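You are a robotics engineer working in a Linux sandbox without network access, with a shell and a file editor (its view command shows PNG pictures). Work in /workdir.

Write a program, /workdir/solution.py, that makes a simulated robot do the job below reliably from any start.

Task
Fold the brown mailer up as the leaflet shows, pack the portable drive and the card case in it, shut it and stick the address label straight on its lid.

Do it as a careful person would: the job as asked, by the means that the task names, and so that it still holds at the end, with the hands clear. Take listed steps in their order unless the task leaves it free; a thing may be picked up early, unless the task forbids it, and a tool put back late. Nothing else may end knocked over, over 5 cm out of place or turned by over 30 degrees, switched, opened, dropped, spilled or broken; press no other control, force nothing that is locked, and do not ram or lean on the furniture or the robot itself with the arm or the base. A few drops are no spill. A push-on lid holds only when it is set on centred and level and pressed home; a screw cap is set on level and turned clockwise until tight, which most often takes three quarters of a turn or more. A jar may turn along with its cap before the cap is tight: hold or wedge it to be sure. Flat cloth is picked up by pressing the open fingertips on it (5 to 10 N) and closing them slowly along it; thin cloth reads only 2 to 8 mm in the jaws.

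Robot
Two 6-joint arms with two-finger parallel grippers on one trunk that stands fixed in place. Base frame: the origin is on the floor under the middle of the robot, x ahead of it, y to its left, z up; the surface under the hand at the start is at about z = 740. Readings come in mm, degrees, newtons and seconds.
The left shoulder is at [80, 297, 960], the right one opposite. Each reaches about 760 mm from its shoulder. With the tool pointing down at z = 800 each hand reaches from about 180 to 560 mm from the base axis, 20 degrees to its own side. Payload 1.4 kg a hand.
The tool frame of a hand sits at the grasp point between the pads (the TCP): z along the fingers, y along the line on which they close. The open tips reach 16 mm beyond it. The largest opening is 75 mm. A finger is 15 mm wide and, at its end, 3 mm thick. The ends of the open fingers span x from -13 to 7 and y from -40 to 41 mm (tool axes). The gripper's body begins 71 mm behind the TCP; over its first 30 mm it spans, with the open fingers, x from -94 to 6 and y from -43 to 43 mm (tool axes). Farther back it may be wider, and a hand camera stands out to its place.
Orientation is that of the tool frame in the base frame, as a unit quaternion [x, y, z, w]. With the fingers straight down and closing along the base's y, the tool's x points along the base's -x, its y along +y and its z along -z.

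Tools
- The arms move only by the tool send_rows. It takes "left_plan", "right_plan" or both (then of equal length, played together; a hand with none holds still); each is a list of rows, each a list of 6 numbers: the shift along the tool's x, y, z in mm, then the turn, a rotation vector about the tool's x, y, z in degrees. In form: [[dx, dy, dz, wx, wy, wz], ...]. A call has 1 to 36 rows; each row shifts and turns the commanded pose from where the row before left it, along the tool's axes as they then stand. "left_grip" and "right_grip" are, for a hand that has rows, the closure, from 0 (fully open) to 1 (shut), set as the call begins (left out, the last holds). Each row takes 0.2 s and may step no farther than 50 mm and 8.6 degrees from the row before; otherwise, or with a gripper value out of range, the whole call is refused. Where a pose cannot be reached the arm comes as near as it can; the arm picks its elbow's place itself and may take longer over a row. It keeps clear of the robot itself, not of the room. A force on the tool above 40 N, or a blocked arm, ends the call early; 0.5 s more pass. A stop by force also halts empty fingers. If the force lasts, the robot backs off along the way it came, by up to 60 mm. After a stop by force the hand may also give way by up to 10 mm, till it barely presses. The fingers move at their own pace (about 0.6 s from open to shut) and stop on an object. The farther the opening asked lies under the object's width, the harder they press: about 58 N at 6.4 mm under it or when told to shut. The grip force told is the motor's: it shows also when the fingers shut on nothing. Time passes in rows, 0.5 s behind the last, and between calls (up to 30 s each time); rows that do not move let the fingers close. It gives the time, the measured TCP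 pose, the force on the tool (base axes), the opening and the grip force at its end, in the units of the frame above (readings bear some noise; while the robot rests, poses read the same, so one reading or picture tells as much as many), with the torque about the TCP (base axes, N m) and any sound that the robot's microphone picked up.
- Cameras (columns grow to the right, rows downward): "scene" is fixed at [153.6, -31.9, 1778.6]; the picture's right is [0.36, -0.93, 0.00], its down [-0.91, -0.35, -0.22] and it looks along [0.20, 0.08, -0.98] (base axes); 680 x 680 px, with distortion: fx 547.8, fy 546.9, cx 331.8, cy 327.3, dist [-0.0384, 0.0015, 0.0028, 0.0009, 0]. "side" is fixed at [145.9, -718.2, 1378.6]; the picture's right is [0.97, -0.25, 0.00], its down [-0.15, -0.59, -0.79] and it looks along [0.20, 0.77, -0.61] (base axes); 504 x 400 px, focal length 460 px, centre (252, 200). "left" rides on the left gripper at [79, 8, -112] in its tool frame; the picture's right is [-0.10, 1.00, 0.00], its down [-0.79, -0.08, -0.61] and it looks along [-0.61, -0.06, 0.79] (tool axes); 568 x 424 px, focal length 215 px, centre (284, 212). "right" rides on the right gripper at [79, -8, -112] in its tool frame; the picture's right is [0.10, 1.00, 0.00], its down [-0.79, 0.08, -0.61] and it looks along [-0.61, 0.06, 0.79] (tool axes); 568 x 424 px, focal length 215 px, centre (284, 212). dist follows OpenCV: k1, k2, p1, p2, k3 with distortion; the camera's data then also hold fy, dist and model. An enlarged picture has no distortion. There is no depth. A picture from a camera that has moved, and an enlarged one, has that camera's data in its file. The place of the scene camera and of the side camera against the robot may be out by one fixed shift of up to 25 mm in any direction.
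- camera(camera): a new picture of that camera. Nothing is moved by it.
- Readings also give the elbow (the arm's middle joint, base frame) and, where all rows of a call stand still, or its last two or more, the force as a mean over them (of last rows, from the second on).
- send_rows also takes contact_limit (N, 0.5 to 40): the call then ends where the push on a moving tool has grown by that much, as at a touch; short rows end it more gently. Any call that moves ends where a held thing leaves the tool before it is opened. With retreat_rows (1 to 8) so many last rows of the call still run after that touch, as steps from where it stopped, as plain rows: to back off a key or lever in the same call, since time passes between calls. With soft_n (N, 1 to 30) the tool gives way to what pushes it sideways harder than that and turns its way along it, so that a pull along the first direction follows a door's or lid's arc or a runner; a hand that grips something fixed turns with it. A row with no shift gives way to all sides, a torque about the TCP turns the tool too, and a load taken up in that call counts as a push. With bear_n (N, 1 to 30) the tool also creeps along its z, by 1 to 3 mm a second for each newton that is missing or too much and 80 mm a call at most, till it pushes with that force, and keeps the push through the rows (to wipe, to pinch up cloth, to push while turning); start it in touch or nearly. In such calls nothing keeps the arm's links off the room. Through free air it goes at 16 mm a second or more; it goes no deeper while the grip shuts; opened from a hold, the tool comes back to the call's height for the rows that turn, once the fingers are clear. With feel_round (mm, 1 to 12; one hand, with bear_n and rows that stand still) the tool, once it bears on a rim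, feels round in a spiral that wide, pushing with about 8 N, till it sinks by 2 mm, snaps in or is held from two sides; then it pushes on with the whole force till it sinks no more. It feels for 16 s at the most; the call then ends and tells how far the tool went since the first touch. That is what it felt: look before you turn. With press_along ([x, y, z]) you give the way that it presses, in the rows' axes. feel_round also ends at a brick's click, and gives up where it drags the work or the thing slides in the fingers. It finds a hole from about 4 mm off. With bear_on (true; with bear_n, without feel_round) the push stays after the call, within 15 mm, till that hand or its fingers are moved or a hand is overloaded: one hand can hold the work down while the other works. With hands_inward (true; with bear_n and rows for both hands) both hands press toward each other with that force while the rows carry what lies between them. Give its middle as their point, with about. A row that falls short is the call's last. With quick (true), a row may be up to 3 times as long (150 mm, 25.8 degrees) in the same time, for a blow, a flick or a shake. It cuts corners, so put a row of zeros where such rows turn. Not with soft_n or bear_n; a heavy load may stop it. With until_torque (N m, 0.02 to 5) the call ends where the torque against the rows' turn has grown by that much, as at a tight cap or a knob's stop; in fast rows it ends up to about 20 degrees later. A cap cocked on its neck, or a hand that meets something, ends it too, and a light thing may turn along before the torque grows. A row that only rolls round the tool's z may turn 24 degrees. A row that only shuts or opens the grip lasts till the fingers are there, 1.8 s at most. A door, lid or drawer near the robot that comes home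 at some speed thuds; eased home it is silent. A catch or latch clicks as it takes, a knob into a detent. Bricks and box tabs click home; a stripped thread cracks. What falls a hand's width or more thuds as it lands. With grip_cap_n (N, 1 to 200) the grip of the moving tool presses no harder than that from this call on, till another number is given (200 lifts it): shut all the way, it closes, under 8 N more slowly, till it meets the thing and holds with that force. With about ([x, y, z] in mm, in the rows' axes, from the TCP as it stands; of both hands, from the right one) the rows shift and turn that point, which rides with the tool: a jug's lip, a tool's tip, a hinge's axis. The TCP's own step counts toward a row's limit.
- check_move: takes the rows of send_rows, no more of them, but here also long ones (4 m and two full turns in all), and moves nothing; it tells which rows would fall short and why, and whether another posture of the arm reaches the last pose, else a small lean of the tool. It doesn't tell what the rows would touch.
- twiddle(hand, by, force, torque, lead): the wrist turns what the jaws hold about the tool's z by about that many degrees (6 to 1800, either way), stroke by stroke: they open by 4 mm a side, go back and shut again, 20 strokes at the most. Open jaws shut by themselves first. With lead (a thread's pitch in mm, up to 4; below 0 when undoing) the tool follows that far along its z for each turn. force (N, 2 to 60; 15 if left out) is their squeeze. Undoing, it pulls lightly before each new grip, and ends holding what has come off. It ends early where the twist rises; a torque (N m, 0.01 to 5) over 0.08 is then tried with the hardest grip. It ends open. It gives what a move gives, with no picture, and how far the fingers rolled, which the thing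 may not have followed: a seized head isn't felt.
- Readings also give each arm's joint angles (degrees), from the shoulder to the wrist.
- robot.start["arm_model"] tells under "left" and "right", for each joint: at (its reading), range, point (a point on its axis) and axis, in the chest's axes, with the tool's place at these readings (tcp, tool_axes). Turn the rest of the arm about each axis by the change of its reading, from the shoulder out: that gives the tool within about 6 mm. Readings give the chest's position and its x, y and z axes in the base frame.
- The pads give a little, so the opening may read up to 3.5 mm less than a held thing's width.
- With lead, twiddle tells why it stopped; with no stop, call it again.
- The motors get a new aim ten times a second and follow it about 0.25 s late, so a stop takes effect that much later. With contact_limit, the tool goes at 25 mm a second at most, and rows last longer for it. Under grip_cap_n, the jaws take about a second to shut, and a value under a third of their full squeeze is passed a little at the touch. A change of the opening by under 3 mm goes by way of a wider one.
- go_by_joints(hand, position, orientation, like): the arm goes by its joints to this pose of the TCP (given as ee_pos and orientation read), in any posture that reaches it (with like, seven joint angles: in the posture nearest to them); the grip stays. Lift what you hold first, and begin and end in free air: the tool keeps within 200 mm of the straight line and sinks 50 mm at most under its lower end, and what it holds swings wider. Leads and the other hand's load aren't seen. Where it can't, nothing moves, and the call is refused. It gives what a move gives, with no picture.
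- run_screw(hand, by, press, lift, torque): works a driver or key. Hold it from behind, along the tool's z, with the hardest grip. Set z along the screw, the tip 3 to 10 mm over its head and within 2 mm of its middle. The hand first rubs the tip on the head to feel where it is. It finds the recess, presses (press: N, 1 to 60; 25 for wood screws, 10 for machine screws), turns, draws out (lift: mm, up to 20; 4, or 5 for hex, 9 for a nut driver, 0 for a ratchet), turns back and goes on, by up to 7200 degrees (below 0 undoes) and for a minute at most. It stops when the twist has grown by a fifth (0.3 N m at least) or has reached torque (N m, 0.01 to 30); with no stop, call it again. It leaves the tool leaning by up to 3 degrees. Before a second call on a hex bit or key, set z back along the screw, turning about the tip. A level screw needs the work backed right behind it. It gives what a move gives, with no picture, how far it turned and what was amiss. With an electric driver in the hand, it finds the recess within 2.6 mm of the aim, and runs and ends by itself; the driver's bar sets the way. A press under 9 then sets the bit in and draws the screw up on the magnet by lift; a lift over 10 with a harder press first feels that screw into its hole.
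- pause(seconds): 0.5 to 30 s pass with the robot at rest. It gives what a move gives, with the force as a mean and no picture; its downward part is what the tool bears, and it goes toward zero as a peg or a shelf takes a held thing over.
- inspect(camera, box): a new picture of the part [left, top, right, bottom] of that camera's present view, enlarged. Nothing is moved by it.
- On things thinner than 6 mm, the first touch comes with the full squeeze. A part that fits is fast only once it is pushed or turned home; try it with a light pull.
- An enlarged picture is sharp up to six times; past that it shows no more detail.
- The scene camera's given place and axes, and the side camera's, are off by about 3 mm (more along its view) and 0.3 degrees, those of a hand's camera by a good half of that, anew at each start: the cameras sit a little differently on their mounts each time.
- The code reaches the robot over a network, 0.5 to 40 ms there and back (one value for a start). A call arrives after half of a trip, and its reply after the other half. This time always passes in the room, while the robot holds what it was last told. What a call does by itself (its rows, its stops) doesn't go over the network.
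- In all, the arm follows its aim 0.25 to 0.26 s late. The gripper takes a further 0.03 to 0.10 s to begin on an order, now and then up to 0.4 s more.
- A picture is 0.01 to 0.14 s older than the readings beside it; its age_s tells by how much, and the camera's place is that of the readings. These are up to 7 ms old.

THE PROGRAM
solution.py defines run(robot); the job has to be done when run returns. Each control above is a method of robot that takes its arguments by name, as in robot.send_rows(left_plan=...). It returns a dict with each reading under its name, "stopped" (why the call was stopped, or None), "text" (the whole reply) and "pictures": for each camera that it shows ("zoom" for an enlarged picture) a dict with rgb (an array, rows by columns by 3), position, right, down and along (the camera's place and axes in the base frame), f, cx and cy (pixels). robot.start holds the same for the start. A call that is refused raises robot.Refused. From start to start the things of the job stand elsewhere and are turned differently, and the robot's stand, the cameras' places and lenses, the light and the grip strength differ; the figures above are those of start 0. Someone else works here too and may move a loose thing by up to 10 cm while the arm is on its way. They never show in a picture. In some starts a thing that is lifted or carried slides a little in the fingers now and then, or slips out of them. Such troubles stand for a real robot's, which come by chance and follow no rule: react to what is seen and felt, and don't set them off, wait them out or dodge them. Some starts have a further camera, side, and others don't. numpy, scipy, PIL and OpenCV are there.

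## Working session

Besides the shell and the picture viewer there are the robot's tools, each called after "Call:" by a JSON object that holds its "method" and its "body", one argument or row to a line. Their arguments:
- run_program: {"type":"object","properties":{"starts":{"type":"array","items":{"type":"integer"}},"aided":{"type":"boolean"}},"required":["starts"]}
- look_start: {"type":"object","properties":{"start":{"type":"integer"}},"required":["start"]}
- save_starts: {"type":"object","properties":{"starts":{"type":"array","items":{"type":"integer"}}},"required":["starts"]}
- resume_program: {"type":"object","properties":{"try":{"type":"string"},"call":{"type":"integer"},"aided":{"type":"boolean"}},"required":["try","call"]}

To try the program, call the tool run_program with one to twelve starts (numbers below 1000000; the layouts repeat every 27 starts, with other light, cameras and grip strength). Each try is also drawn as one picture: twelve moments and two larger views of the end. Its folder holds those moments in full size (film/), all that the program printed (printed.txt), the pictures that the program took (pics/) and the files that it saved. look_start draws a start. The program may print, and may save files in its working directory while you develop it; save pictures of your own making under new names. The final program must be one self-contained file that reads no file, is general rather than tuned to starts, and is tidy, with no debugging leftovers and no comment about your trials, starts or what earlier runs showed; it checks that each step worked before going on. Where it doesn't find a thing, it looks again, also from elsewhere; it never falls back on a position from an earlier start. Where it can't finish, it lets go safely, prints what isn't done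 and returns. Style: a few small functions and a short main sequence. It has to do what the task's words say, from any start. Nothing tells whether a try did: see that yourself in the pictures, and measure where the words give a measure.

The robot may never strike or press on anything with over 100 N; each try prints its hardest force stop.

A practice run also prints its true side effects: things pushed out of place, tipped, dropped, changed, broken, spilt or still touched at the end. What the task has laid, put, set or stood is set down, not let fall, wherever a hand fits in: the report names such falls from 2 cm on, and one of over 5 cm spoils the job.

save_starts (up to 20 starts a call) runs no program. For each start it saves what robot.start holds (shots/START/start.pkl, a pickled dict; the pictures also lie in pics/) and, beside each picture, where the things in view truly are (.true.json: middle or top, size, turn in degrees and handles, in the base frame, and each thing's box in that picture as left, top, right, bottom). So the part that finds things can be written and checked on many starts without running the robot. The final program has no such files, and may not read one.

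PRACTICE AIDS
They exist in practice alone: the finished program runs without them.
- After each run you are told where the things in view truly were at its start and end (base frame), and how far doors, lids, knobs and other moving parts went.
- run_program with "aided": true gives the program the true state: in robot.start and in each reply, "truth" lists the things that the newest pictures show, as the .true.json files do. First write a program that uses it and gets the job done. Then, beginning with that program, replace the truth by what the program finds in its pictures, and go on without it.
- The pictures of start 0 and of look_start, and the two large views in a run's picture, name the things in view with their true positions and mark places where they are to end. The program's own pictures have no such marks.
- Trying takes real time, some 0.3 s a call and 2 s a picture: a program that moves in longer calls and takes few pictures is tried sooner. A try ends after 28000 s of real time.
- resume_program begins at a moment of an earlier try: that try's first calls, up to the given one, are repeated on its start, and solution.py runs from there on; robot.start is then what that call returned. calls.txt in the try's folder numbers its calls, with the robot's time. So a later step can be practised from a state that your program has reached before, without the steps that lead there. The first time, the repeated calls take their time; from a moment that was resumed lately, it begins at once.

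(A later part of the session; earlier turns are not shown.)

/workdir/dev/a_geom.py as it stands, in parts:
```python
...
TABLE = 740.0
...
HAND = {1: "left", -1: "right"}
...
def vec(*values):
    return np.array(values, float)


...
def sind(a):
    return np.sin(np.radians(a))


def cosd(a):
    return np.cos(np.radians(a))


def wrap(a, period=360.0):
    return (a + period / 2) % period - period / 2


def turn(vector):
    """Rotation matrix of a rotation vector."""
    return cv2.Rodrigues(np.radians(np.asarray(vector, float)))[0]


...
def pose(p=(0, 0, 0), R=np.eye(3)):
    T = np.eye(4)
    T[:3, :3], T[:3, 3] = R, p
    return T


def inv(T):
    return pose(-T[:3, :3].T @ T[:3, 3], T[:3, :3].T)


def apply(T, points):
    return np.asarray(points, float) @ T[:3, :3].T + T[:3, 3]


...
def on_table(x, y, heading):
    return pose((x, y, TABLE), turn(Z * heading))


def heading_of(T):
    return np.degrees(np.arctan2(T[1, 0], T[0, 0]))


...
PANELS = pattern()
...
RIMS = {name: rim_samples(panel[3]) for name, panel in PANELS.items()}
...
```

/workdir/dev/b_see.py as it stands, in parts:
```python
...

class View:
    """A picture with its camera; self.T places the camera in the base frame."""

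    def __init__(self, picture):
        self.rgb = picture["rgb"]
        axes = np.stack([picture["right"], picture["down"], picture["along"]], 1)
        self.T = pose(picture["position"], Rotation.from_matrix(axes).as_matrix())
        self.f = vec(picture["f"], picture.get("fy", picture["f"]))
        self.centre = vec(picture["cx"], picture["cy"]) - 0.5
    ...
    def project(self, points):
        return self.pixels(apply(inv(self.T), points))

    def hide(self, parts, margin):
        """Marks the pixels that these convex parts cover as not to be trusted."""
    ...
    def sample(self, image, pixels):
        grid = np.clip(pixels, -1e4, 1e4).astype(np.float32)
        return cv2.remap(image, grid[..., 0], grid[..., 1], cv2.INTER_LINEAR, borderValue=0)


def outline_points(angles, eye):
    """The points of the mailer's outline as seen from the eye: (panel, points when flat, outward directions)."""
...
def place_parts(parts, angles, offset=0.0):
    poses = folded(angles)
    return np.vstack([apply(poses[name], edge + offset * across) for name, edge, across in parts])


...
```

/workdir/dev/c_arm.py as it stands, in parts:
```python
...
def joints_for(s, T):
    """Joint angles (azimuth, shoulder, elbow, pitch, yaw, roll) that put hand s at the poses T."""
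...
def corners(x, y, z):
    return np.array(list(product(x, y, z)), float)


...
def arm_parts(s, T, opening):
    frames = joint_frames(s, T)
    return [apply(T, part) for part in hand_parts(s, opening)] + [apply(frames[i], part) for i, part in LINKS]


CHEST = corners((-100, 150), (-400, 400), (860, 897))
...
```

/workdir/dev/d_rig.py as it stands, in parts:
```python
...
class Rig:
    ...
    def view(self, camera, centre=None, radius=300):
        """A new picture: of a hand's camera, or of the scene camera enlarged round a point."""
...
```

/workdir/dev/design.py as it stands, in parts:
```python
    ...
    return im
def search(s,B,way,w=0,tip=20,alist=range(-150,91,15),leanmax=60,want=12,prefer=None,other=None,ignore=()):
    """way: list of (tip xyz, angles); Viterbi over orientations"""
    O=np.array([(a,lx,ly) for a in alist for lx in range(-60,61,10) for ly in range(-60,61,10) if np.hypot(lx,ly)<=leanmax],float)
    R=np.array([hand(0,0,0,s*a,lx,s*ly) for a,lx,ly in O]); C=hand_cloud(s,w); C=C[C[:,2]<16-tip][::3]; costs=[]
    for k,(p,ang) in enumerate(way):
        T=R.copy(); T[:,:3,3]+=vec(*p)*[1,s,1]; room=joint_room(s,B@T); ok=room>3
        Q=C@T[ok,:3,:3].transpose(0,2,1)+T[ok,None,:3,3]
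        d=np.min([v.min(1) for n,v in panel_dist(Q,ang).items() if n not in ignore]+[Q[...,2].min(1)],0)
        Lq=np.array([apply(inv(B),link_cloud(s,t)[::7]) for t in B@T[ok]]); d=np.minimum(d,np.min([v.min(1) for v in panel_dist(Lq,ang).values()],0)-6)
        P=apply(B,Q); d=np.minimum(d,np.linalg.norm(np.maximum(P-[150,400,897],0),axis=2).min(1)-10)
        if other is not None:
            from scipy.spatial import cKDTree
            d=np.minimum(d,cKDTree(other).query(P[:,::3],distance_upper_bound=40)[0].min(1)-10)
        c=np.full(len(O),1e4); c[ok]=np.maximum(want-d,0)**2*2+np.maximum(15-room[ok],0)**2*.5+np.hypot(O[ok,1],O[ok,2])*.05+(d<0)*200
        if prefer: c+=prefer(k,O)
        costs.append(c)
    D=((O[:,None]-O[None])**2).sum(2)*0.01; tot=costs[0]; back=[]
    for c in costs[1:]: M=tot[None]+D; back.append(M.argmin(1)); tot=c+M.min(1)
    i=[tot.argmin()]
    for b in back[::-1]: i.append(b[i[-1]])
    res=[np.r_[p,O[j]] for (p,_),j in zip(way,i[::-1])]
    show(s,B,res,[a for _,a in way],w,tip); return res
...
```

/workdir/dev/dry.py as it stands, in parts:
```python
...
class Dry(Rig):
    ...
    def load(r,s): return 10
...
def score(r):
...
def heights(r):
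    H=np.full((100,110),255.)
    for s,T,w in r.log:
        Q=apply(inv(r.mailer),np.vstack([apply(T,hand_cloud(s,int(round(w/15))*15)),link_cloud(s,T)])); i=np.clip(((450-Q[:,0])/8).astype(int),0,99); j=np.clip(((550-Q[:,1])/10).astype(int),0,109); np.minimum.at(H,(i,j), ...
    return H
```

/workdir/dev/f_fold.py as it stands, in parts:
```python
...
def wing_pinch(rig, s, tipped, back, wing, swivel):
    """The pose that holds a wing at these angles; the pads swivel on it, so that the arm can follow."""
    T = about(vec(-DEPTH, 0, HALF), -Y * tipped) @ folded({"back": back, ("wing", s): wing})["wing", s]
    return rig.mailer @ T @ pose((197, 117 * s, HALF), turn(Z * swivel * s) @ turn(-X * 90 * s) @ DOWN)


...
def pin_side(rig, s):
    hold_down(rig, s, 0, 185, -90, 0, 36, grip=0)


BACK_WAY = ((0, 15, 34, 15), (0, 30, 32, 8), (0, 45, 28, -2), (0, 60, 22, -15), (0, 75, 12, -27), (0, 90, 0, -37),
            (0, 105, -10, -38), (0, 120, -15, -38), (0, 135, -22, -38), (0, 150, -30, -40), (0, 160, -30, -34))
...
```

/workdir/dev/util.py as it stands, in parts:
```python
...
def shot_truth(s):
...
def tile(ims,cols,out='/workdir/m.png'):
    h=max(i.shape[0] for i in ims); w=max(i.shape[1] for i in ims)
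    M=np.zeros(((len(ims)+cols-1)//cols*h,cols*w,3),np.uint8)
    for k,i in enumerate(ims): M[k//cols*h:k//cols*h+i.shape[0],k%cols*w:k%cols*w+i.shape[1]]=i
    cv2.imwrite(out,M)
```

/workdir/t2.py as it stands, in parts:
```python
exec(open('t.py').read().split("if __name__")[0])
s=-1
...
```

View /workdir/m.png

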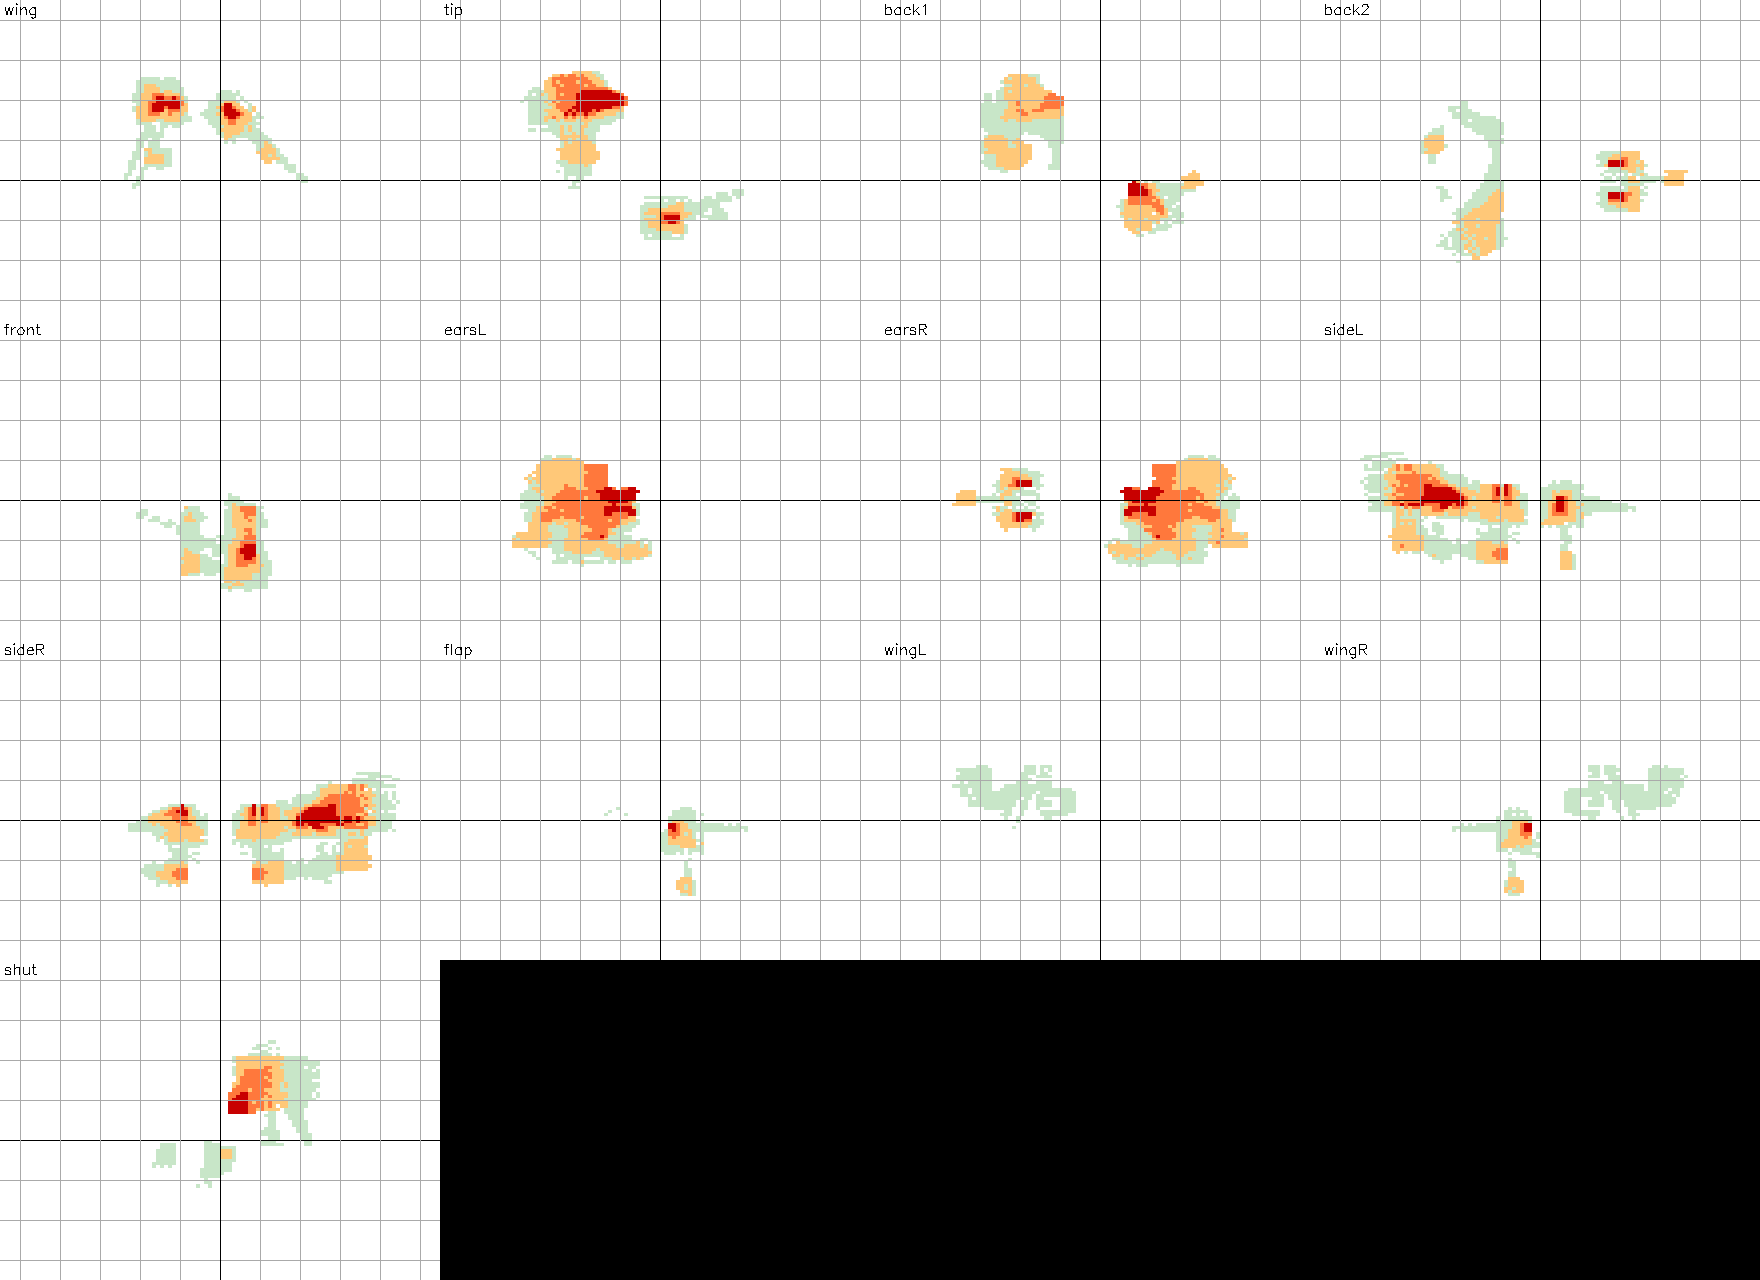

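```bash
cd /workdir; sed -i 's/hold_down(rig, s, 0, 185, -90, 0, 36, grip=0)/hold_down(rig, s, 0, 208, -90, 0, 21, grip=0)/' dev/f_fold.py; python3 - <<'E'
s=open('t3.py').read()
open('dev/stages.py','w').write(s[:s.index("if __name__")].replace('"dev/dry.py"','"/workdir/dev/dry.py"'))
E
cat > t3.py <<'E'
exec(open("dev/stages.py").read())
G={'S1':[(wing,{}),(tip,{}),(back1,{})],'S2':[(back2,{}),(front,UP),(earsL,UP)],'S3':[(earsR,UP),(sideL,EARS),(sideR,EARS)],'S4':[(flap,SIDES),(wingL,SIDES),(wingR,SIDES),(shut,SIDES)]}
YS=(-150,-100,-50,0,50,100,150,200)
for g,fs in G.items():
  print(g,YS)
  for x in ((290,330,370,410,440) if g=='S1' else (370,400,430)):
    o='x%d'%x
    for h in (-30,-15,0,15):
        o+=' | h%d '%h
        for y in YS:
            m=99
            for f,a in fs:
                r=Dry(x,y,h,a); f(r); m=min([m]+[min(j,d/2.5) for j,d in score(r).values()])
            o+='%3d'%max(min(m,20),-9)
    print(o)
E
time python3 t3.py
```

```text
S1 (-150, -100, -50, 0, 50, 100, 150, 200)
x290 | h-30  -9 -9 -9 -9 -9 -9 -9 -9 | h-15   6  7  7  7 -5 -9 -9 -9 | h0   2  6  6  6  6  4 -9 -9 | h15  -9 -4  6  6  6  6  5 -9
x330 | h-30  -9 -9 -9 -9 -9 -9 -9 -9 | h-15  -4  6  4 -4 -9 -9 -9 -9 | h0   2  8 10  9  7  5 -9 -9 | h15  -9 -5  9 12 12 12 -4 -6
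x370 | h-30  -9 -9 -9 -9 -9 -9 -9 -9 | h-15  -9 -9 -9 -9 -9 -9 -9 -9 | h0   3 17 15 12 12 -2 -9 -9 | h15  -9 -6  6 16 14 -3  1 -9
x410 | h-30  -9 -9 -9 -9 -9 -9 -9 -9 | h-15  -9 -9 -9 -9 -9 -9 -9 -9 | h0  -7  5 15 12  2 -9 -9 -9 | h15  -9 -7  3 13 -5  2 -3 -9
x440 | h-30  -9 -9 -9 -9 -9 -9 -9 -9 | h-15  -9 -9 -9 -9 -9 -9 -9 -9 | h0  -9 -6 -3 -3 -9 -9 -9 -9 | h15  -9 -8  2 -5  1 -3 -9 -9
S2 (-150, -100, -50, 0, 50, 100, 150, 200)
x370 | h-30  -9 -9 -9 -9 -9 -9 -9 -9 | h-15  -9 -9 -9 -9 -9 -9 -9 -9 | h0   0  0  0  0 -2 -9 -9 -9 | h15   0  0  0  0 -6 -9 -9 -9
x400 | h-30  -9 -9 -9 -9 -9 -9 -9 -9 | h-15  -9 -9 -9 -9 -9 -9 -9 -9 | h0   6  7  7  7 -4 -9 -9 -9 | h15   0  0  0  0 -1 -6 -7 -9
x430 | h-30  -9 -9 -9 -9 -9 -9 -9 -9 | h-15  -9 -9 -9 -9 -9 -9 -9 -9 | h0  10  9  9  4 -9 -9 -9 -9 | h15   1  4  4  3  4  0 -6 -9
S3 (-150, -100, -50, 0, 50, 100, 150, 200)
x370 | h-30   0  0 -2  0 -2 -5 -9 -9 | h-15   0  1  1  0  0  0  0 -4 | h0  -4  0 14 13 14 17 12  5 | h15  -9 -5 -3  4  4  4  4  6
x400 | h-30   0  0  0  0  0 -5 -9 -9 | h-15   4  5  5  3  4  4  0 -4 | h0  -5  5 20 20 20 20 13  5 | h15  -9 -7 -1 12 16 16 15 11
x430 | h-30   1  1  0  0  0 -4 -9 -9 | h-15  13 12 10  9  6  6  1 -8 | h0  -5  8 20 20 20 20 14  6 | h15  -9 -9  0 12 17 15 10 10
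S4 (-150, -100, -50, 0, 50, 100, 150, 200)
x370 | h-30  -9 -9 -9 -9 -9 -9 -9 -9 | h-15  -9  7  7  4 -3 -9 -9 -9 | h0  -3 -2  9  4  0 -2 -9 -9 | h15  -1 -1 -1  1 -3 -7 -9 -9
x400 | h-30  -9 -9 -9 -9 -9 -9 -9 -9 | h-15  -9 -9 -8 -3 -6 -9 -9 -9 | h0   0  0 12  8  5  0 -9 -9 | h15   1  0  2  0  1 -2 -9 -9
x430 | h-30  -9 -9 -9 -9 -9 -9 -9 -9 | h-15  -9 -9 -9 -9 -9 -9 -9 -9 | h0  -4  1  7  7  7  1 -8 -9 | h15   0 -1 -4 -9  1 -9 -9 -9
real	0m41.797s
user	0m41.628s
sys	0m0.097s
```

```bash
cd /workdir; cat > t3.py <<'E'
exec(open("dev/stages.py").read())
from scipy.spatial import cKDTree
leaf=pickle.load(open('leaf.pkl','rb'))
G={'S1':[(wing,{}),(tip,{}),(back1,{})],'S2':[(back2,{}),(front,UP),(earsL,UP)],'eR':[(earsR,UP)],'sR':[(sideR,EARS)]}
Zs={}
for g,fs in G.items():
    H=np.full((100,110),255.)
    for f,a in fs: r=Dry(400,0,0,a); f(r); H=np.minimum(H,heights(r))
    i,j=np.nonzero(H<82); P=np.c_[450-(i+.5)*8,550-(j+.5)*10]
    B=np.vstack([RIMS[n][0][:,:2] for n in PANELS if g=='S1' or n[0] in ('outer','top','inner')]); Zs[g]=np.vstack([P,B])
for k in range(27):
    t=shot_truth(k)[1]['address label']; L=on_table(*t['centre'][:2],t['yaw']+90); xl=leaf[k][1]+25; o=''
    for g,x0 in (('S1',np.clip(xl-312,285,420)),('S2',408),('eR',400),('sR',400)):
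        for y0 in range(-150,260,5):
            Q=apply(inv(L),np.c_[Zs[g]+(x0,y0),np.full(len(Zs[g]),740)])
            if np.hypot(np.maximum(np.maximum(-21-Q[:,0],Q[:,0]-97),0),np.maximum(abs(Q[:,1])-60,0)).min()>10 and np.hypot(np.maximum(np.maximum(-45-Q[:,0],Q[:,0]),0),np.maximum(abs(Q[:,1])-35,0)).min()>5: break
        o+=' %s x%d y>=%4d'%(g,x0,y0)
    print('%2d'%k,o,' edge',leaf[k][2]+470)
for y in (0,25,50,75):
    r=Dry(408,y); print(y,[joints_for(1,wing_pinch(r,1,*st)[None])[0].round().astype(int)[3:].tolist() for st in BACK_WAY[3:]])
E
python3 t3.py
```

```text
 0  S1 x313 y>= -90 S2 x408 y>=  25 eR x400 y>= 115 sR x400 y>= 165  edge 442
 1  S1 x403 y>= -90 S2 x408 y>= -65 eR x400 y>=  20 sR x400 y>=  70  edge 412
 2  S1 x420 y>=  15 S2 x408 y>=  35 eR x400 y>= 110 sR x400 y>= 165  edge 462
 3  S1 x420 y>=-150 S2 x408 y>=-135 eR x400 y>= -70 sR x400 y>=  -5  edge 324
 4  S1 x373 y>=-110 S2 x408 y>=-150 eR x400 y>=  25 sR x400 y>=-150  edge 394
 5  S1 x341 y>=-125 S2 x408 y>=-115 eR x400 y>= -25 sR x400 y>=  25  edge 318
 6  S1 x315 y>=-150 S2 x408 y>= -60 eR x400 y>=  20 sR x400 y>=  70  edge 384
 7  S1 x293 y>=-150 S2 x408 y>=-100 eR x400 y>= -10 sR x400 y>=  45  edge 380
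 8  S1 x420 y>=-130 S2 x408 y>=-115 eR x400 y>= -35 sR x400 y>=  20  edge 392
 9  S1 x420 y>=   5 S2 x408 y>=  25 eR x400 y>= 105 sR x400 y>= 155  edge 472
10  S1 x420 y>=-140 S2 x408 y>=-110 eR x400 y>= -45 sR x400 y>=  20  edge 416
11  S1 x407 y>=-150 S2 x408 y>=-150 eR x400 y>=-150 sR x400 y>=-150  edge 378
12  S1 x420 y>=-150 S2 x408 y>=-150 eR x400 y>=-150 sR x400 y>=-150  edge 344
13  S1 x379 y>=-145 S2 x408 y>=-140 eR x400 y>= -55 sR x400 y>=  10  edge 330
14  S1 x420 y>=-150 S2 x408 y>=-150 eR x400 y>=-150 sR x400 y>=-150  edge 332
15  S1 x377 y>= -70 S2 x408 y>= -60 eR x400 y>=  30 sR x400 y>=  80  edge 422
16  S1 x399 y>= -45 S2 x408 y>=  20 eR x400 y>=  90 sR x400 y>= 150  edge 442
17  S1 x369 y>=-150 S2 x408 y>=-115 eR x400 y>= -25 sR x400 y>=  25  edge 338
18  S1 x327 y>= -90 S2 x408 y>=   0 eR x400 y>=  70 sR x400 y>= 130  edge 374
19  S1 x375 y>=-110 S2 x408 y>= -15 eR x400 y>=  50 sR x400 y>= 115  edge 386
20  S1 x420 y>=-115 S2 x408 y>= -95 eR x400 y>= -20 sR x400 y>=  35  edge 454
21  S1 x420 y>=-110 S2 x408 y>=-150 eR x400 y>= -10 sR x400 y>=-150  edge 374
22  S1 x329 y>=-150 S2 x408 y>=-150 eR x400 y>= -95 sR x400 y>= -40  edge 340
23  S1 x385 y>=-135 S2 x408 y>= -95 eR x400 y>=  -5 sR x400 y>=  45  edge 324
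24  S1 x295 y>=-150 S2 x408 y>=-150 eR x400 y>=-110 sR x400 y>= -40  edge 282
25  S1 x337 y>=-150 S2 x408 y>=-150 eR x400 y>= -80 sR x400 y>=  -5  edge 326
26  S1 x333 y>=-150 S2 x408 y>= -95 eR x400 y>= -15 sR x400 y>=  40  edge 346
0 [[13, 61, 22], [33, 59, 50], [40, 52, 73], [30, 49, 87], [11, 44, 92], [-8, 38, 100], [-33, 25, 106], [-58, 29, 112]]
25 [[19, 62, 27], [39, 60, 56], [45, 52, 78], [35, 50, 92], [15, 46, 98], [-4, 41, 105], [-31, 29, 111], [-56, 34, 117]]
50 [[26, 64, 33], [46, 60, 63], [50, 53, 84], [40, 50, 98], [20, 48, 104], [1, 43, 112], [-27, 34, 117], [-51, 39, 123]]
75 [[34, 65, 40], [53, 61, 69], [55, 53, 90], [46, 51, 104], [26, 49, 111], [7, 46, 119], [-22, 38, 124], [-43, 43, 131]]
```

```bash
cd /workdir; cat > t3.py <<'E'
exec(open("dev/design.py").read())
ims=[]
for k in (24,5,3,2):
    st=pickle.load(open(f'shots/{k}/start.pkl','rb'))
    for c in ('scene','left'):
        v=View(st['pictures'][c]); im=v.rgb[...,::-1].astype(np.float32); im=np.clip(im*110/im.mean(),0,255).astype(np.uint8)
        for y,col in ((300,(0,255,0)),(400,(0,255,255)),(500,(0,128,255)),(600,(0,0,255))):
            P=np.array([(x,y,740) for x in np.linspace(200,700,20)]); cv2.polylines(im,[v.project(P).astype(np.int32)],False,col,1)
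        ims.append(cv2.resize(im,None,fx=480/im.shape[1],fy=480/im.shape[1]))
tile(ims,4)
E
python3 t3.py
```

```text
(no output)
```

View /workdir/m.png

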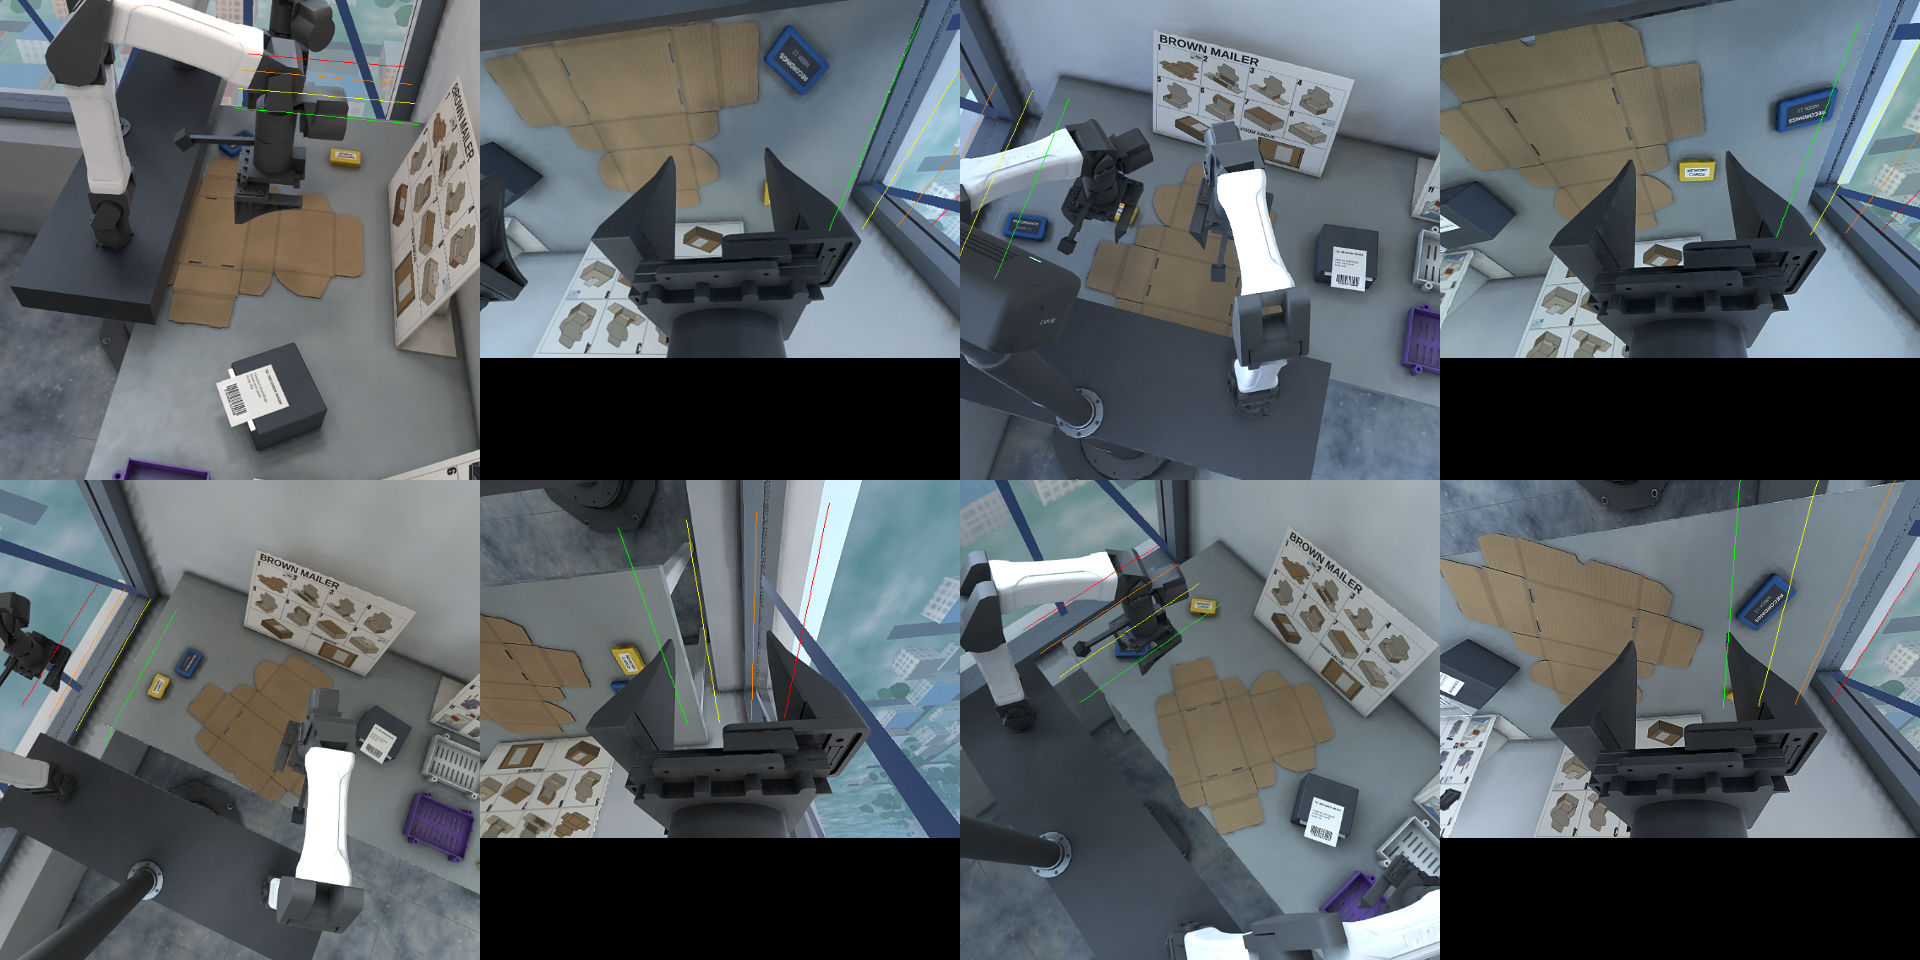

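```bash
cd /workdir; cat > t3.py <<'E'
exec(open("dev/design.py").read())
W={'portable drive':(-1,0,1),'card case':(.5,.5,-1),'address label':(1/3,1/3,1/3),'brown mailer':(1,0,-1)}
out={n:[] for n in W}; P=[]
for k in range(40):
    st=pickle.load(open(f'shots/{k}/start.pkl','rb')); P.append(st['left_ee_pos']+st['right_ee_pos'])
    for c in ('scene','left','right'):
        v=View(st['pictures'][c])
        for t in json.load(open(glob.glob(f'shots/{k}/pics/*{c}.true.json')[0]))['things']:
            if t['name'] in W:
                l,tp,r,b=t['box']; im=v.log@vec(*W[t['name']]); z=im[max(tp,0):b,max(l,0):r]
                if z.size>300: out[t['name']].append((np.percentile(z,90)-np.median(im),k,c))
for n in W:
    a=np.array([o[0] for o in out[n]]); print(n,len(a),np.percentile(a,[0,5,25,50,75,100]).round(2).tolist(),[(round(o[0],2),o[1],o[2]) for o in sorted(out[n])[:4]])
P=np.array(P); print(P.min(0),P.max(0))
E
python3 t3.py
```

```text
Traceback (most recent call last):
  File "/workdir/t3.py", line 10, in <module>
    l,tp,r,b=t['box']; im=v.log@vec(*W[t['name']]); z=im[max(tp,0):b,max(l,0):r]
             ~^^^^^^^
KeyError: 'box'
```

```bash
cd /workdir; sed -i "s/if t\['name'\] in W:/if t['name'] in W and 'box' in t:/" t3.py; python3 t3.py
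```

```text
portable drive 107 [0.28, 0.67, 0.8, 0.85, 0.89, 1.03] [(np.float64(0.28), 38, 'scene'), (np.float64(0.52), 15, 'left'), (np.float64(0.63), 22, 'scene'), (np.float64(0.63), 12, 'scene')]
card case 100 [0.72, 0.89, 0.96, 1.02, 1.1, 1.26] [(np.float64(0.72), 5, 'scene'), (np.float64(0.76), 25, 'left'), (np.float64(0.83), 16, 'left'), (np.float64(0.88), 5, 'right')]
address label 96 [0.57, 0.59, 0.65, 0.71, 0.75, 0.89] [(np.float64(0.57), 3, 'scene'), (np.float64(0.57), 17, 'right'), (np.float64(0.57), 4, 'scene'), (np.float64(0.58), 21, 'right')]
brown mailer 120 [0.44, 0.45, 0.46, 0.48, 0.5, 0.6] [(np.float64(0.44), 33, 'right'), (np.float64(0.44), 16, 'scene'), (np.float64(0.44), 6, 'left'), (np.float64(0.45), 26, 'right')]
[ 249.9   -0.4  954.7  259.2 -484.4  952.8] [ 357.5  477.7 1024.3  365.3  -13.8 1025. ]
```

```bash
cd /workdir; python3 - <<'E'
s=open('dev/b_see.py').read()
s+='''

def search(view, tint, inner, outer, centre, spans, steps):
    """Tries a shape at all places (x, y, heading) of a grid. Returns the share of its outline that shows
    its colour at the inner points and not at the outer ones, and the place where that share is greatest."""
    weights, faint, clear = tint
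    image = view.log @ np.float32(weights)
    xs, ys, headings = (c + np.arange(-(span // step), span // step + 1) * step
                        for c, span, step in zip(centre, spans, steps))
    places, found = corners(xs, ys, [TABLE]), []
    for heading in headings:
        a, b = (view.project(places[:, None] + points @ turn(Z * heading).T) for points in (inner, outer))
        trust = view.sample(view.clear, a) * view.sample(view.clear, b)
        contrast = np.clip((view.sample(image, a) - view.sample(image, b) - faint) / (clear - faint), -0.3, 1.3)
        share = np.sum(trust * np.tanh(1.5 * contrast), 1) / np.maximum(trust.sum(1), 0.6 * len(inner))
        found.append((share.max(), (*places[share.argmax(), :2], heading)))
    return max(found)


def find_mailer(view, place, angles, spans):
    for margin, steps in ((11, (12, 12, 4)), (5, (4, 4, 1.5))):
        parts = outline_points(angles, apply(inv(on_table(*place)), view.T[:3, 3]))
        if not parts:
            return 0.0, place
        inner, outer = (place_parts(parts, angles, offset)[::3] for offset in (-margin, margin))
        share, place = search(view, CARD, inner, outer, place, spans, steps)
        spans = np.multiply(steps, 1.5)
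    return share, vec(*place)


def block_outline(size, eye, margin):
    """Points just inside and just outside the outline of a block (length, width, bottom, top) seen from the eye."""
    inner, outer = [], []
    for axis, sign, along in product((0, 1), (1, -1), np.linspace(-0.36, 0.36, 7)):
        out, edge = np.eye(3)[axis] * sign, np.eye(3)[1 - axis] * along * size[1 - axis]
        edge = edge + out * size[axis] / 2 + Z * (size[2] if eye @ out > size[axis] / 2 else size[3])
        inner.append(edge - min(margin, 4) * out)
        outer.append(edge + margin * out)
    return np.array(inner), np.array(outer)


def find_block(view, thing, place, spans):
    size, tint = THINGS[thing]
    for margin, steps in ((9, (6, 6, 12)), (4, (2, 2, 3)), (2.5, (0.7, 0.7, 1))):
        eye = apply(inv(on_table(*place)), view.T[:3, 3])
        flat = size if margin < 9 else (*size[:2], np.mean(size[2:]), np.mean(size[2:]))
        share, place = search(view, tint, *block_outline(flat, eye, margin), place, spans, steps)
        spans = np.multiply(steps, 2)
    return share, vec(*place)


def find_leaflet(view):
    """The middle of the foot of the leaflet, which leans at the back of the bench."""
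    up = vec(sind(14), 0, cosd(14))
    edge = [(y * Y, up) for y in np.linspace(-200, 200, 24)]
    edge += [(LEAFLET * s * Y + h * up, -s * Y) for s in HAND for h in np.linspace(10, 200, 12)]
    edge, inward = np.array(edge).transpose(1, 0, 2)
    return search(view, PAPER, edge + 5 * inward, edge - 5 * inward, (700, -100, 0), (170, 190, 0), (3, 3, 1))
'''
s=s.replace('''class View:''','''# A tint: the weights of the logarithms of red, green and blue, and a faint and a clear contrast in that sum.
CARD, PAPER = ((1, 0, -1), 0.1, 0.4), ((1.5, 0, -0.5), 0.0, 0.4)
THINGS = {"drive": ((92, 54, 2, 17), ((-1, 0, 1), 0.25, 0.75)),
          "card case": ((72, 46, 2, 16), ((0.5, 0.5, -1), 0.4, 0.9)),
          "label": ((90, 70, 75, 75), ((0, 0.5, 0.5), 0.3, 1.1))}
LEAFLET = 208.5


class View:''')
open('dev/b_see.py','w').write(s)
E
cat > t3.py <<'E'
exec(open("dev/design.py").read())
import time
leaf=pickle.load(open('leaf.pkl','rb'))
for k in range(int(sys.argv[1]),int(sys.argv[2])):
    st=pickle.load(open(f'shots/{k}/start.pkl','rb')); B,th=shot_truth(k); v=View(st['pictures']['scene']); t0=time.time()
    for s,h in HAND.items(): v.hide(arm_parts(s,pose(st[h+'_ee_pos'],Rotation.from_quat(st[h+'_orientation']).as_matrix()),75),5)
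    v.hide([CHEST],5)
    q,m=find_mailer(v,(350,0,0),{},(180,250,48)); e=m-(*B[:2,3],heading_of(B)); o='%2d blank %.2f %s'%(k,q,e.round().astype(int))
    v.T[:2,3]-=e[:2]
    for n,tn,c,sp,dy in (('drive','portable drive',(430,230,0),(300,280,90),0),('card case','card case',(430,230,0),(300,280,90),0),('label','address label',(470,-400,0),(230,220,48),90)):
        q,p=find_block(v,n,c,sp); t=th[tn]; o+=' | %s %.2f %s'%(n[0],q,np.r_[p[:2]-t['centre'][:2],wrap(p[2]-t['yaw']-dy,180)].round().astype(int))
    q,p=find_leaflet(v); print(o,'| leaf %.2f'%q,np.array(p[:2]),np.array(p[:2])-leaf[k%27][1:],'%.1fs'%(time.time()-t0))
E
(python3 t3.py 0 20 > /tmp/a & python3 t3.py 20 40 > /tmp/b; wait; cat /tmp/a /tmp/b)
```

```text
Traceback (most recent call last):
  File "/workdir/t3.py", line 8, in <module>
    q,m=find_mailer(v,(350,0,0),{},(180,250,48)); e=m-(*B[:2,3],heading_of(B)); o='%2d blank %.2f %s'%(k,q,e.round().astype(int))
        ~~~~~~~~~~~^^^^^^^^^^^^^^^^^^^^^^^^^^^^^
  File "<string>", line 143, in find_mailer
  File "<string>", line 55, in search
ValueError: The truth value of an array with more than one element is ambiguous. Use a.any() or a.all()
Traceback (most recent call last):
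  File "/workdir/t3.py", line 8, in <module>
    q,m=find_mailer(v,(350,0,0),{},(180,250,48)); e=m-(*B[:2,3],heading_of(B)); o='%2d blank %.2f %s'%(k,q,e.round().astype(int))
        ~~~~~~~~~~~^^^^^^^^^^^^^^^^^^^^^^^^^^^^^
  File "<string>", line 143, in find_mailer
  File "<string>", line 55, in search
ValueError: The truth value of an array with more than one element is ambiguous. Use a.any() or a.all()
```

```bash
cd /workdir; sed -i 's/^def search(s,B,way/def search_way(s,B,way/' dev/design.py; (python3 t3.py 0 20 > /tmp/a & python3 t3.py 20 40 > /tmp/b; wait; cat /tmp/a /tmp/b)
```

```text
 0 blank 0.59 [-18   3   1] | d 0.33 [-225   10   48] | c 0.65 [-2  3  0] | l 0.83 [ 2 -1  0] | leaf 0.68 [637. -28.] [37.  0.] 1.8s
 1 blank 0.79 [18 -1  0] | d 0.86 [-1  1 -1] | c 0.64 [1 0 0] | l 0.57 [-3 -8 -1] | leaf 0.61 [691. -67.] [ 1. -9.] 1.7s
 2 blank 0.79 [  7 -12   0] | d 0.32 [-5 37 87] | c 0.30 [4 6 0] | l 0.79 [-1 -2  0] | leaf 0.74 [745.   5.] [15. 13.] 1.6s
 3 blank 0.79 [-5 -7  0] | d 0.66 [2 1 0] | c 0.29 [ 0  0 -1] | l 0.68 [ 0 -7  0] | leaf 0.74 [ 736. -145.] [24.  1.] 1.6s
 4 blank 0.74 [-12 -10   0] | d 0.75 [ 1  7 -1] | c 0.39 [2 5 0] | l 0.42 [ 1 -4  0] | leaf 0.49 [691. -73.] [31.  3.] 1.7s
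 5 blank 0.45 [13  1 -1] | d 0.78 [ 1 -1  0] | c 0.17 [-84 110  15] | l 0.81 [ 0 -7  0] | leaf 0.69 [ 643. -157.] [15. -5.] 1.7s
 6 blank 0.54 [-13  -4  -1] | d 0.12 [  8 -14  37] | c -0.01 [-169   55   -3] | l 0.74 [ 2 -5  0] | leaf 0.74 [634. -88.] [32. -2.] 1.7s
 7 blank 0.42 [  5 -10   0] | d 0.31 [ 22  12 -90] | c 0.09 [-14   9 -86] | l 0.58 [ 2 -6  0] | leaf 0.76 [589. -88.] [9. 2.] 1.6s
 8 blank 0.82 [13  5  0] | d 0.89 [ 2  3 -1] | c 0.76 [4 2 0] | l 0.76 [ 1 -6 -2] | leaf 0.73 [739. -91.] [  5. -13.] 1.6s
 9 blank 0.82 [  2 -14  -1] | d 0.13 [-20  10  74] | c 0.58 [0 0 0] | l 0.81 [-1 -5  0] | leaf 0.79 [742.  20.] [20. 18.] 1.5s
10 blank 0.77 [-7 -8  0] | d 0.59 [-3  4  1] | c 0.22 [-1  3  0] | l 0.55 [ 0 -4  0] | leaf 0.67 [742. -52.] [28.  2.] 1.6s
11 blank 0.80 [-14  -1   0] | d 0.35 [-55 137  -2] | c 0.65 [-1  1 -1] | l 0.72 [ 1 -4  0] | leaf 0.86 [730. -85.] [36.  7.] 1.6s
12 blank 0.64 [17  9  0] | d 0.21 [ 70 -73  27] | c 0.79 [1 2 0] | l 0.80 [ 2 -5  0] | leaf 0.61 [ 745. -142.] [ 11. -16.] 1.6s
13 blank 0.70 [-3 -6 -1] | d 0.68 [2 2 0] | c 0.06 [ -3   9 -16] | l 0.80 [ 2 -5  0] | leaf 0.71 [ 691. -136.] [25.  4.] 1.7s
14 blank 0.80 [12 -3 -1] | d 0.33 [158  15 -75] | c 0.56 [ 2 -1  1] | l 0.75 [ 3 -6  0] | leaf 0.69 [ 787. -130.] [11.  8.] 1.8s
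15 blank 0.79 [-2 -7 -1] | d 0.62 [0 0 0] | c 0.25 [-1  0  0] | l 0.61 [ 0 -4  0] | leaf 0.62 [685. -49.] [21. -1.] 1.8s
16 blank 0.77 [13  4  0] | d 0.82 [4 4 0] | c 0.36 [3 6 3] | l 0.72 [ 5 -4  1] | leaf 0.75 [691. -37.] [ 5. -9.] 1.9s
17 blank 0.67 [-7  2  1] | d 0.30 [-2  4 -4] | c 0.10 [-18  -5 -88] | l 0.71 [-3 -2  0] | leaf 0.62 [ 688. -136.] [32. -4.] 1.8s
18 blank 0.49 [-4 -5  1] | d 0.47 [-27   8 -86] | c 0.59 [-2  4 -1] | l 0.11 [103  38  82] | leaf 0.68 [ 631. -106.] [ 17. -10.] 1.8s
19 blank 0.69 [-7 -1 -1] | d 0.84 [1 6 0] | c 0.70 [0 5 0] | l 0.15 [ -13 -189  -49] | leaf 0.89 [691. -76.] [29.  8.] 1.8s
20 blank 0.78 [10  6  0] | d 0.17 [146  33   4] | c 0.43 [0 6 1] | l 0.66 [ 2 -4  0] | leaf 0.76 [796. -28.] [ 10. -12.] 1.8s
21 blank 0.81 [  7 -12  -1] | d 0.35 [-26  -4  89] | c 0.60 [ 0  0 -1] | l 0.52 [-3 -8  0] | leaf 0.69 [736. -91.] [8. 5.] 1.6s
22 blank 0.60 [ -7 -11   0] | d 0.01 [-121 -130  -60] | c 0.33 [2 1 1] | l 0.66 [ 2 -3  0] | leaf 0.71 [ 643. -112.] [27. 18.] 1.6s
23 blank 0.71 [-1 -7  0] | d 0.37 [169 -29  17] | c 0.61 [ 4 -1 -1] | l 0.11 [-250  -78   16] | leaf 0.63 [ 694. -130.] [22. 16.] 1.6s
24 blank 0.78 [14  5  0] | d -0.02 [246  19 -52] | c 0.39 [1 5 0] | l 0.70 [-3 -5  0] | leaf 0.60 [ 592. -160.] [10. 28.] 1.6s
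25 blank 0.52 [11  2 -1] | d 0.28 [ 0  4 -2] | c 0.00 [-201   64   47] | l 0.68 [ 0 -6  0] | leaf 0.72 [ 631. -142.] [7. 2.] 1.7s
26 blank 0.64 [-4 10 -1] | d 0.72 [-2  1 -1] | c 0.17 [ 6  0 -7] | l 0.55 [  3 -11   0] | leaf 0.70 [ 643. -124.] [23.  0.] 1.7s
27 blank 0.69 [ 14 -13   1] | d 0.37 [-2  5  0] | c 0.56 [-4  4  0] | l 0.76 [-3 -2  0] | leaf 0.79 [637. -37.] [37. -9.] 1.5s
28 blank 0.83 [-6 -5  0] | d 0.08 [-290 -267   -7] | c 0.00 [-442 -350  -37] | l 0.71 [ 2 -4  0] | leaf 0.73 [691. -55.] [1. 3.] 1.6s
29 blank 0.83 [-1 -4  0] | d 0.47 [218 -41  85] | c 0.74 [2 1 2] | l 0.73 [-2 -6  0] | leaf 0.72 [745.  -4.] [15.  4.] 1.6s
30 blank 0.77 [ -9 -11   0] | d 0.81 [0 4 0] | c 0.61 [0 4 0] | l 0.60 [-1 -2 -1] | leaf 0.68 [ 733. -142.] [21.  4.] 1.6s
31 blank 0.77 [-12   6   0] | d -0.05 [  75 -160   56] | c 0.09 [ 0 -6  0] | l 0.65 [ 3 -6 -2] | leaf 0.59 [688. -76.] [28.  0.] 1.6s
32 blank 0.49 [ -3 -11   1] | d -0.17 [-129 -207   -7] | c 0.00 [-296   58  -64] | l 0.72 [-4 -3 -1] | leaf 0.58 [ 634. -157.] [ 6. -5.] 1.6s
33 blank 0.59 [-5 -4 -1] | d 0.26 [1 1 3] | c -0.01 [-167   60   -2] | l 0.72 [ 3 -3  0] | leaf 0.68 [634. -85.] [32.  1.] 1.7s
34 blank 0.51 [-3 14  0] | d 0.15 [-4 -5  9] | c 0.00 [-86 -98  41] | l 0.76 [-2 -6  0] | leaf 0.76 [586. -82.] [6. 8.] 1.7s
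35 blank 0.83 [9 5 0] | d 0.74 [-1  2  0] | c 0.59 [1 2 0] | l 0.58 [ 2 -4  0] | leaf 0.75 [739. -88.] [  5. -10.] 1.7s
36 blank 0.70 [-2 -6  1] | d 0.80 [1 0 0] | c 0.62 [3 0 1] | l 0.78 [ 4 -3 -1] | leaf 0.84 [742.  20.] [20. 18.] 1.7s
37 blank 0.84 [13 -4  0] | d 0.81 [-3  2  1] | c 0.68 [0 1 1] | l 0.79 [ 0 -7  0] | leaf 0.69 [742. -55.] [28. -1.] 1.8s
38 blank 0.71 [-14  -1   0] | d 0.37 [-41  22  89] | c 0.53 [ 0  2 -1] | l 0.66 [ 7 -8  0] | leaf 0.72 [739. -76.] [45. 16.] 1.9s
39 blank 0.74 [-7  5  0] | d -0.02 [  30 -156   17] | c 0.21 [-15  -2  88] | l 0.76 [ 4 -2 -1] | leaf 0.60 [ 742. -136.] [  8. -10.] 1.8s
```

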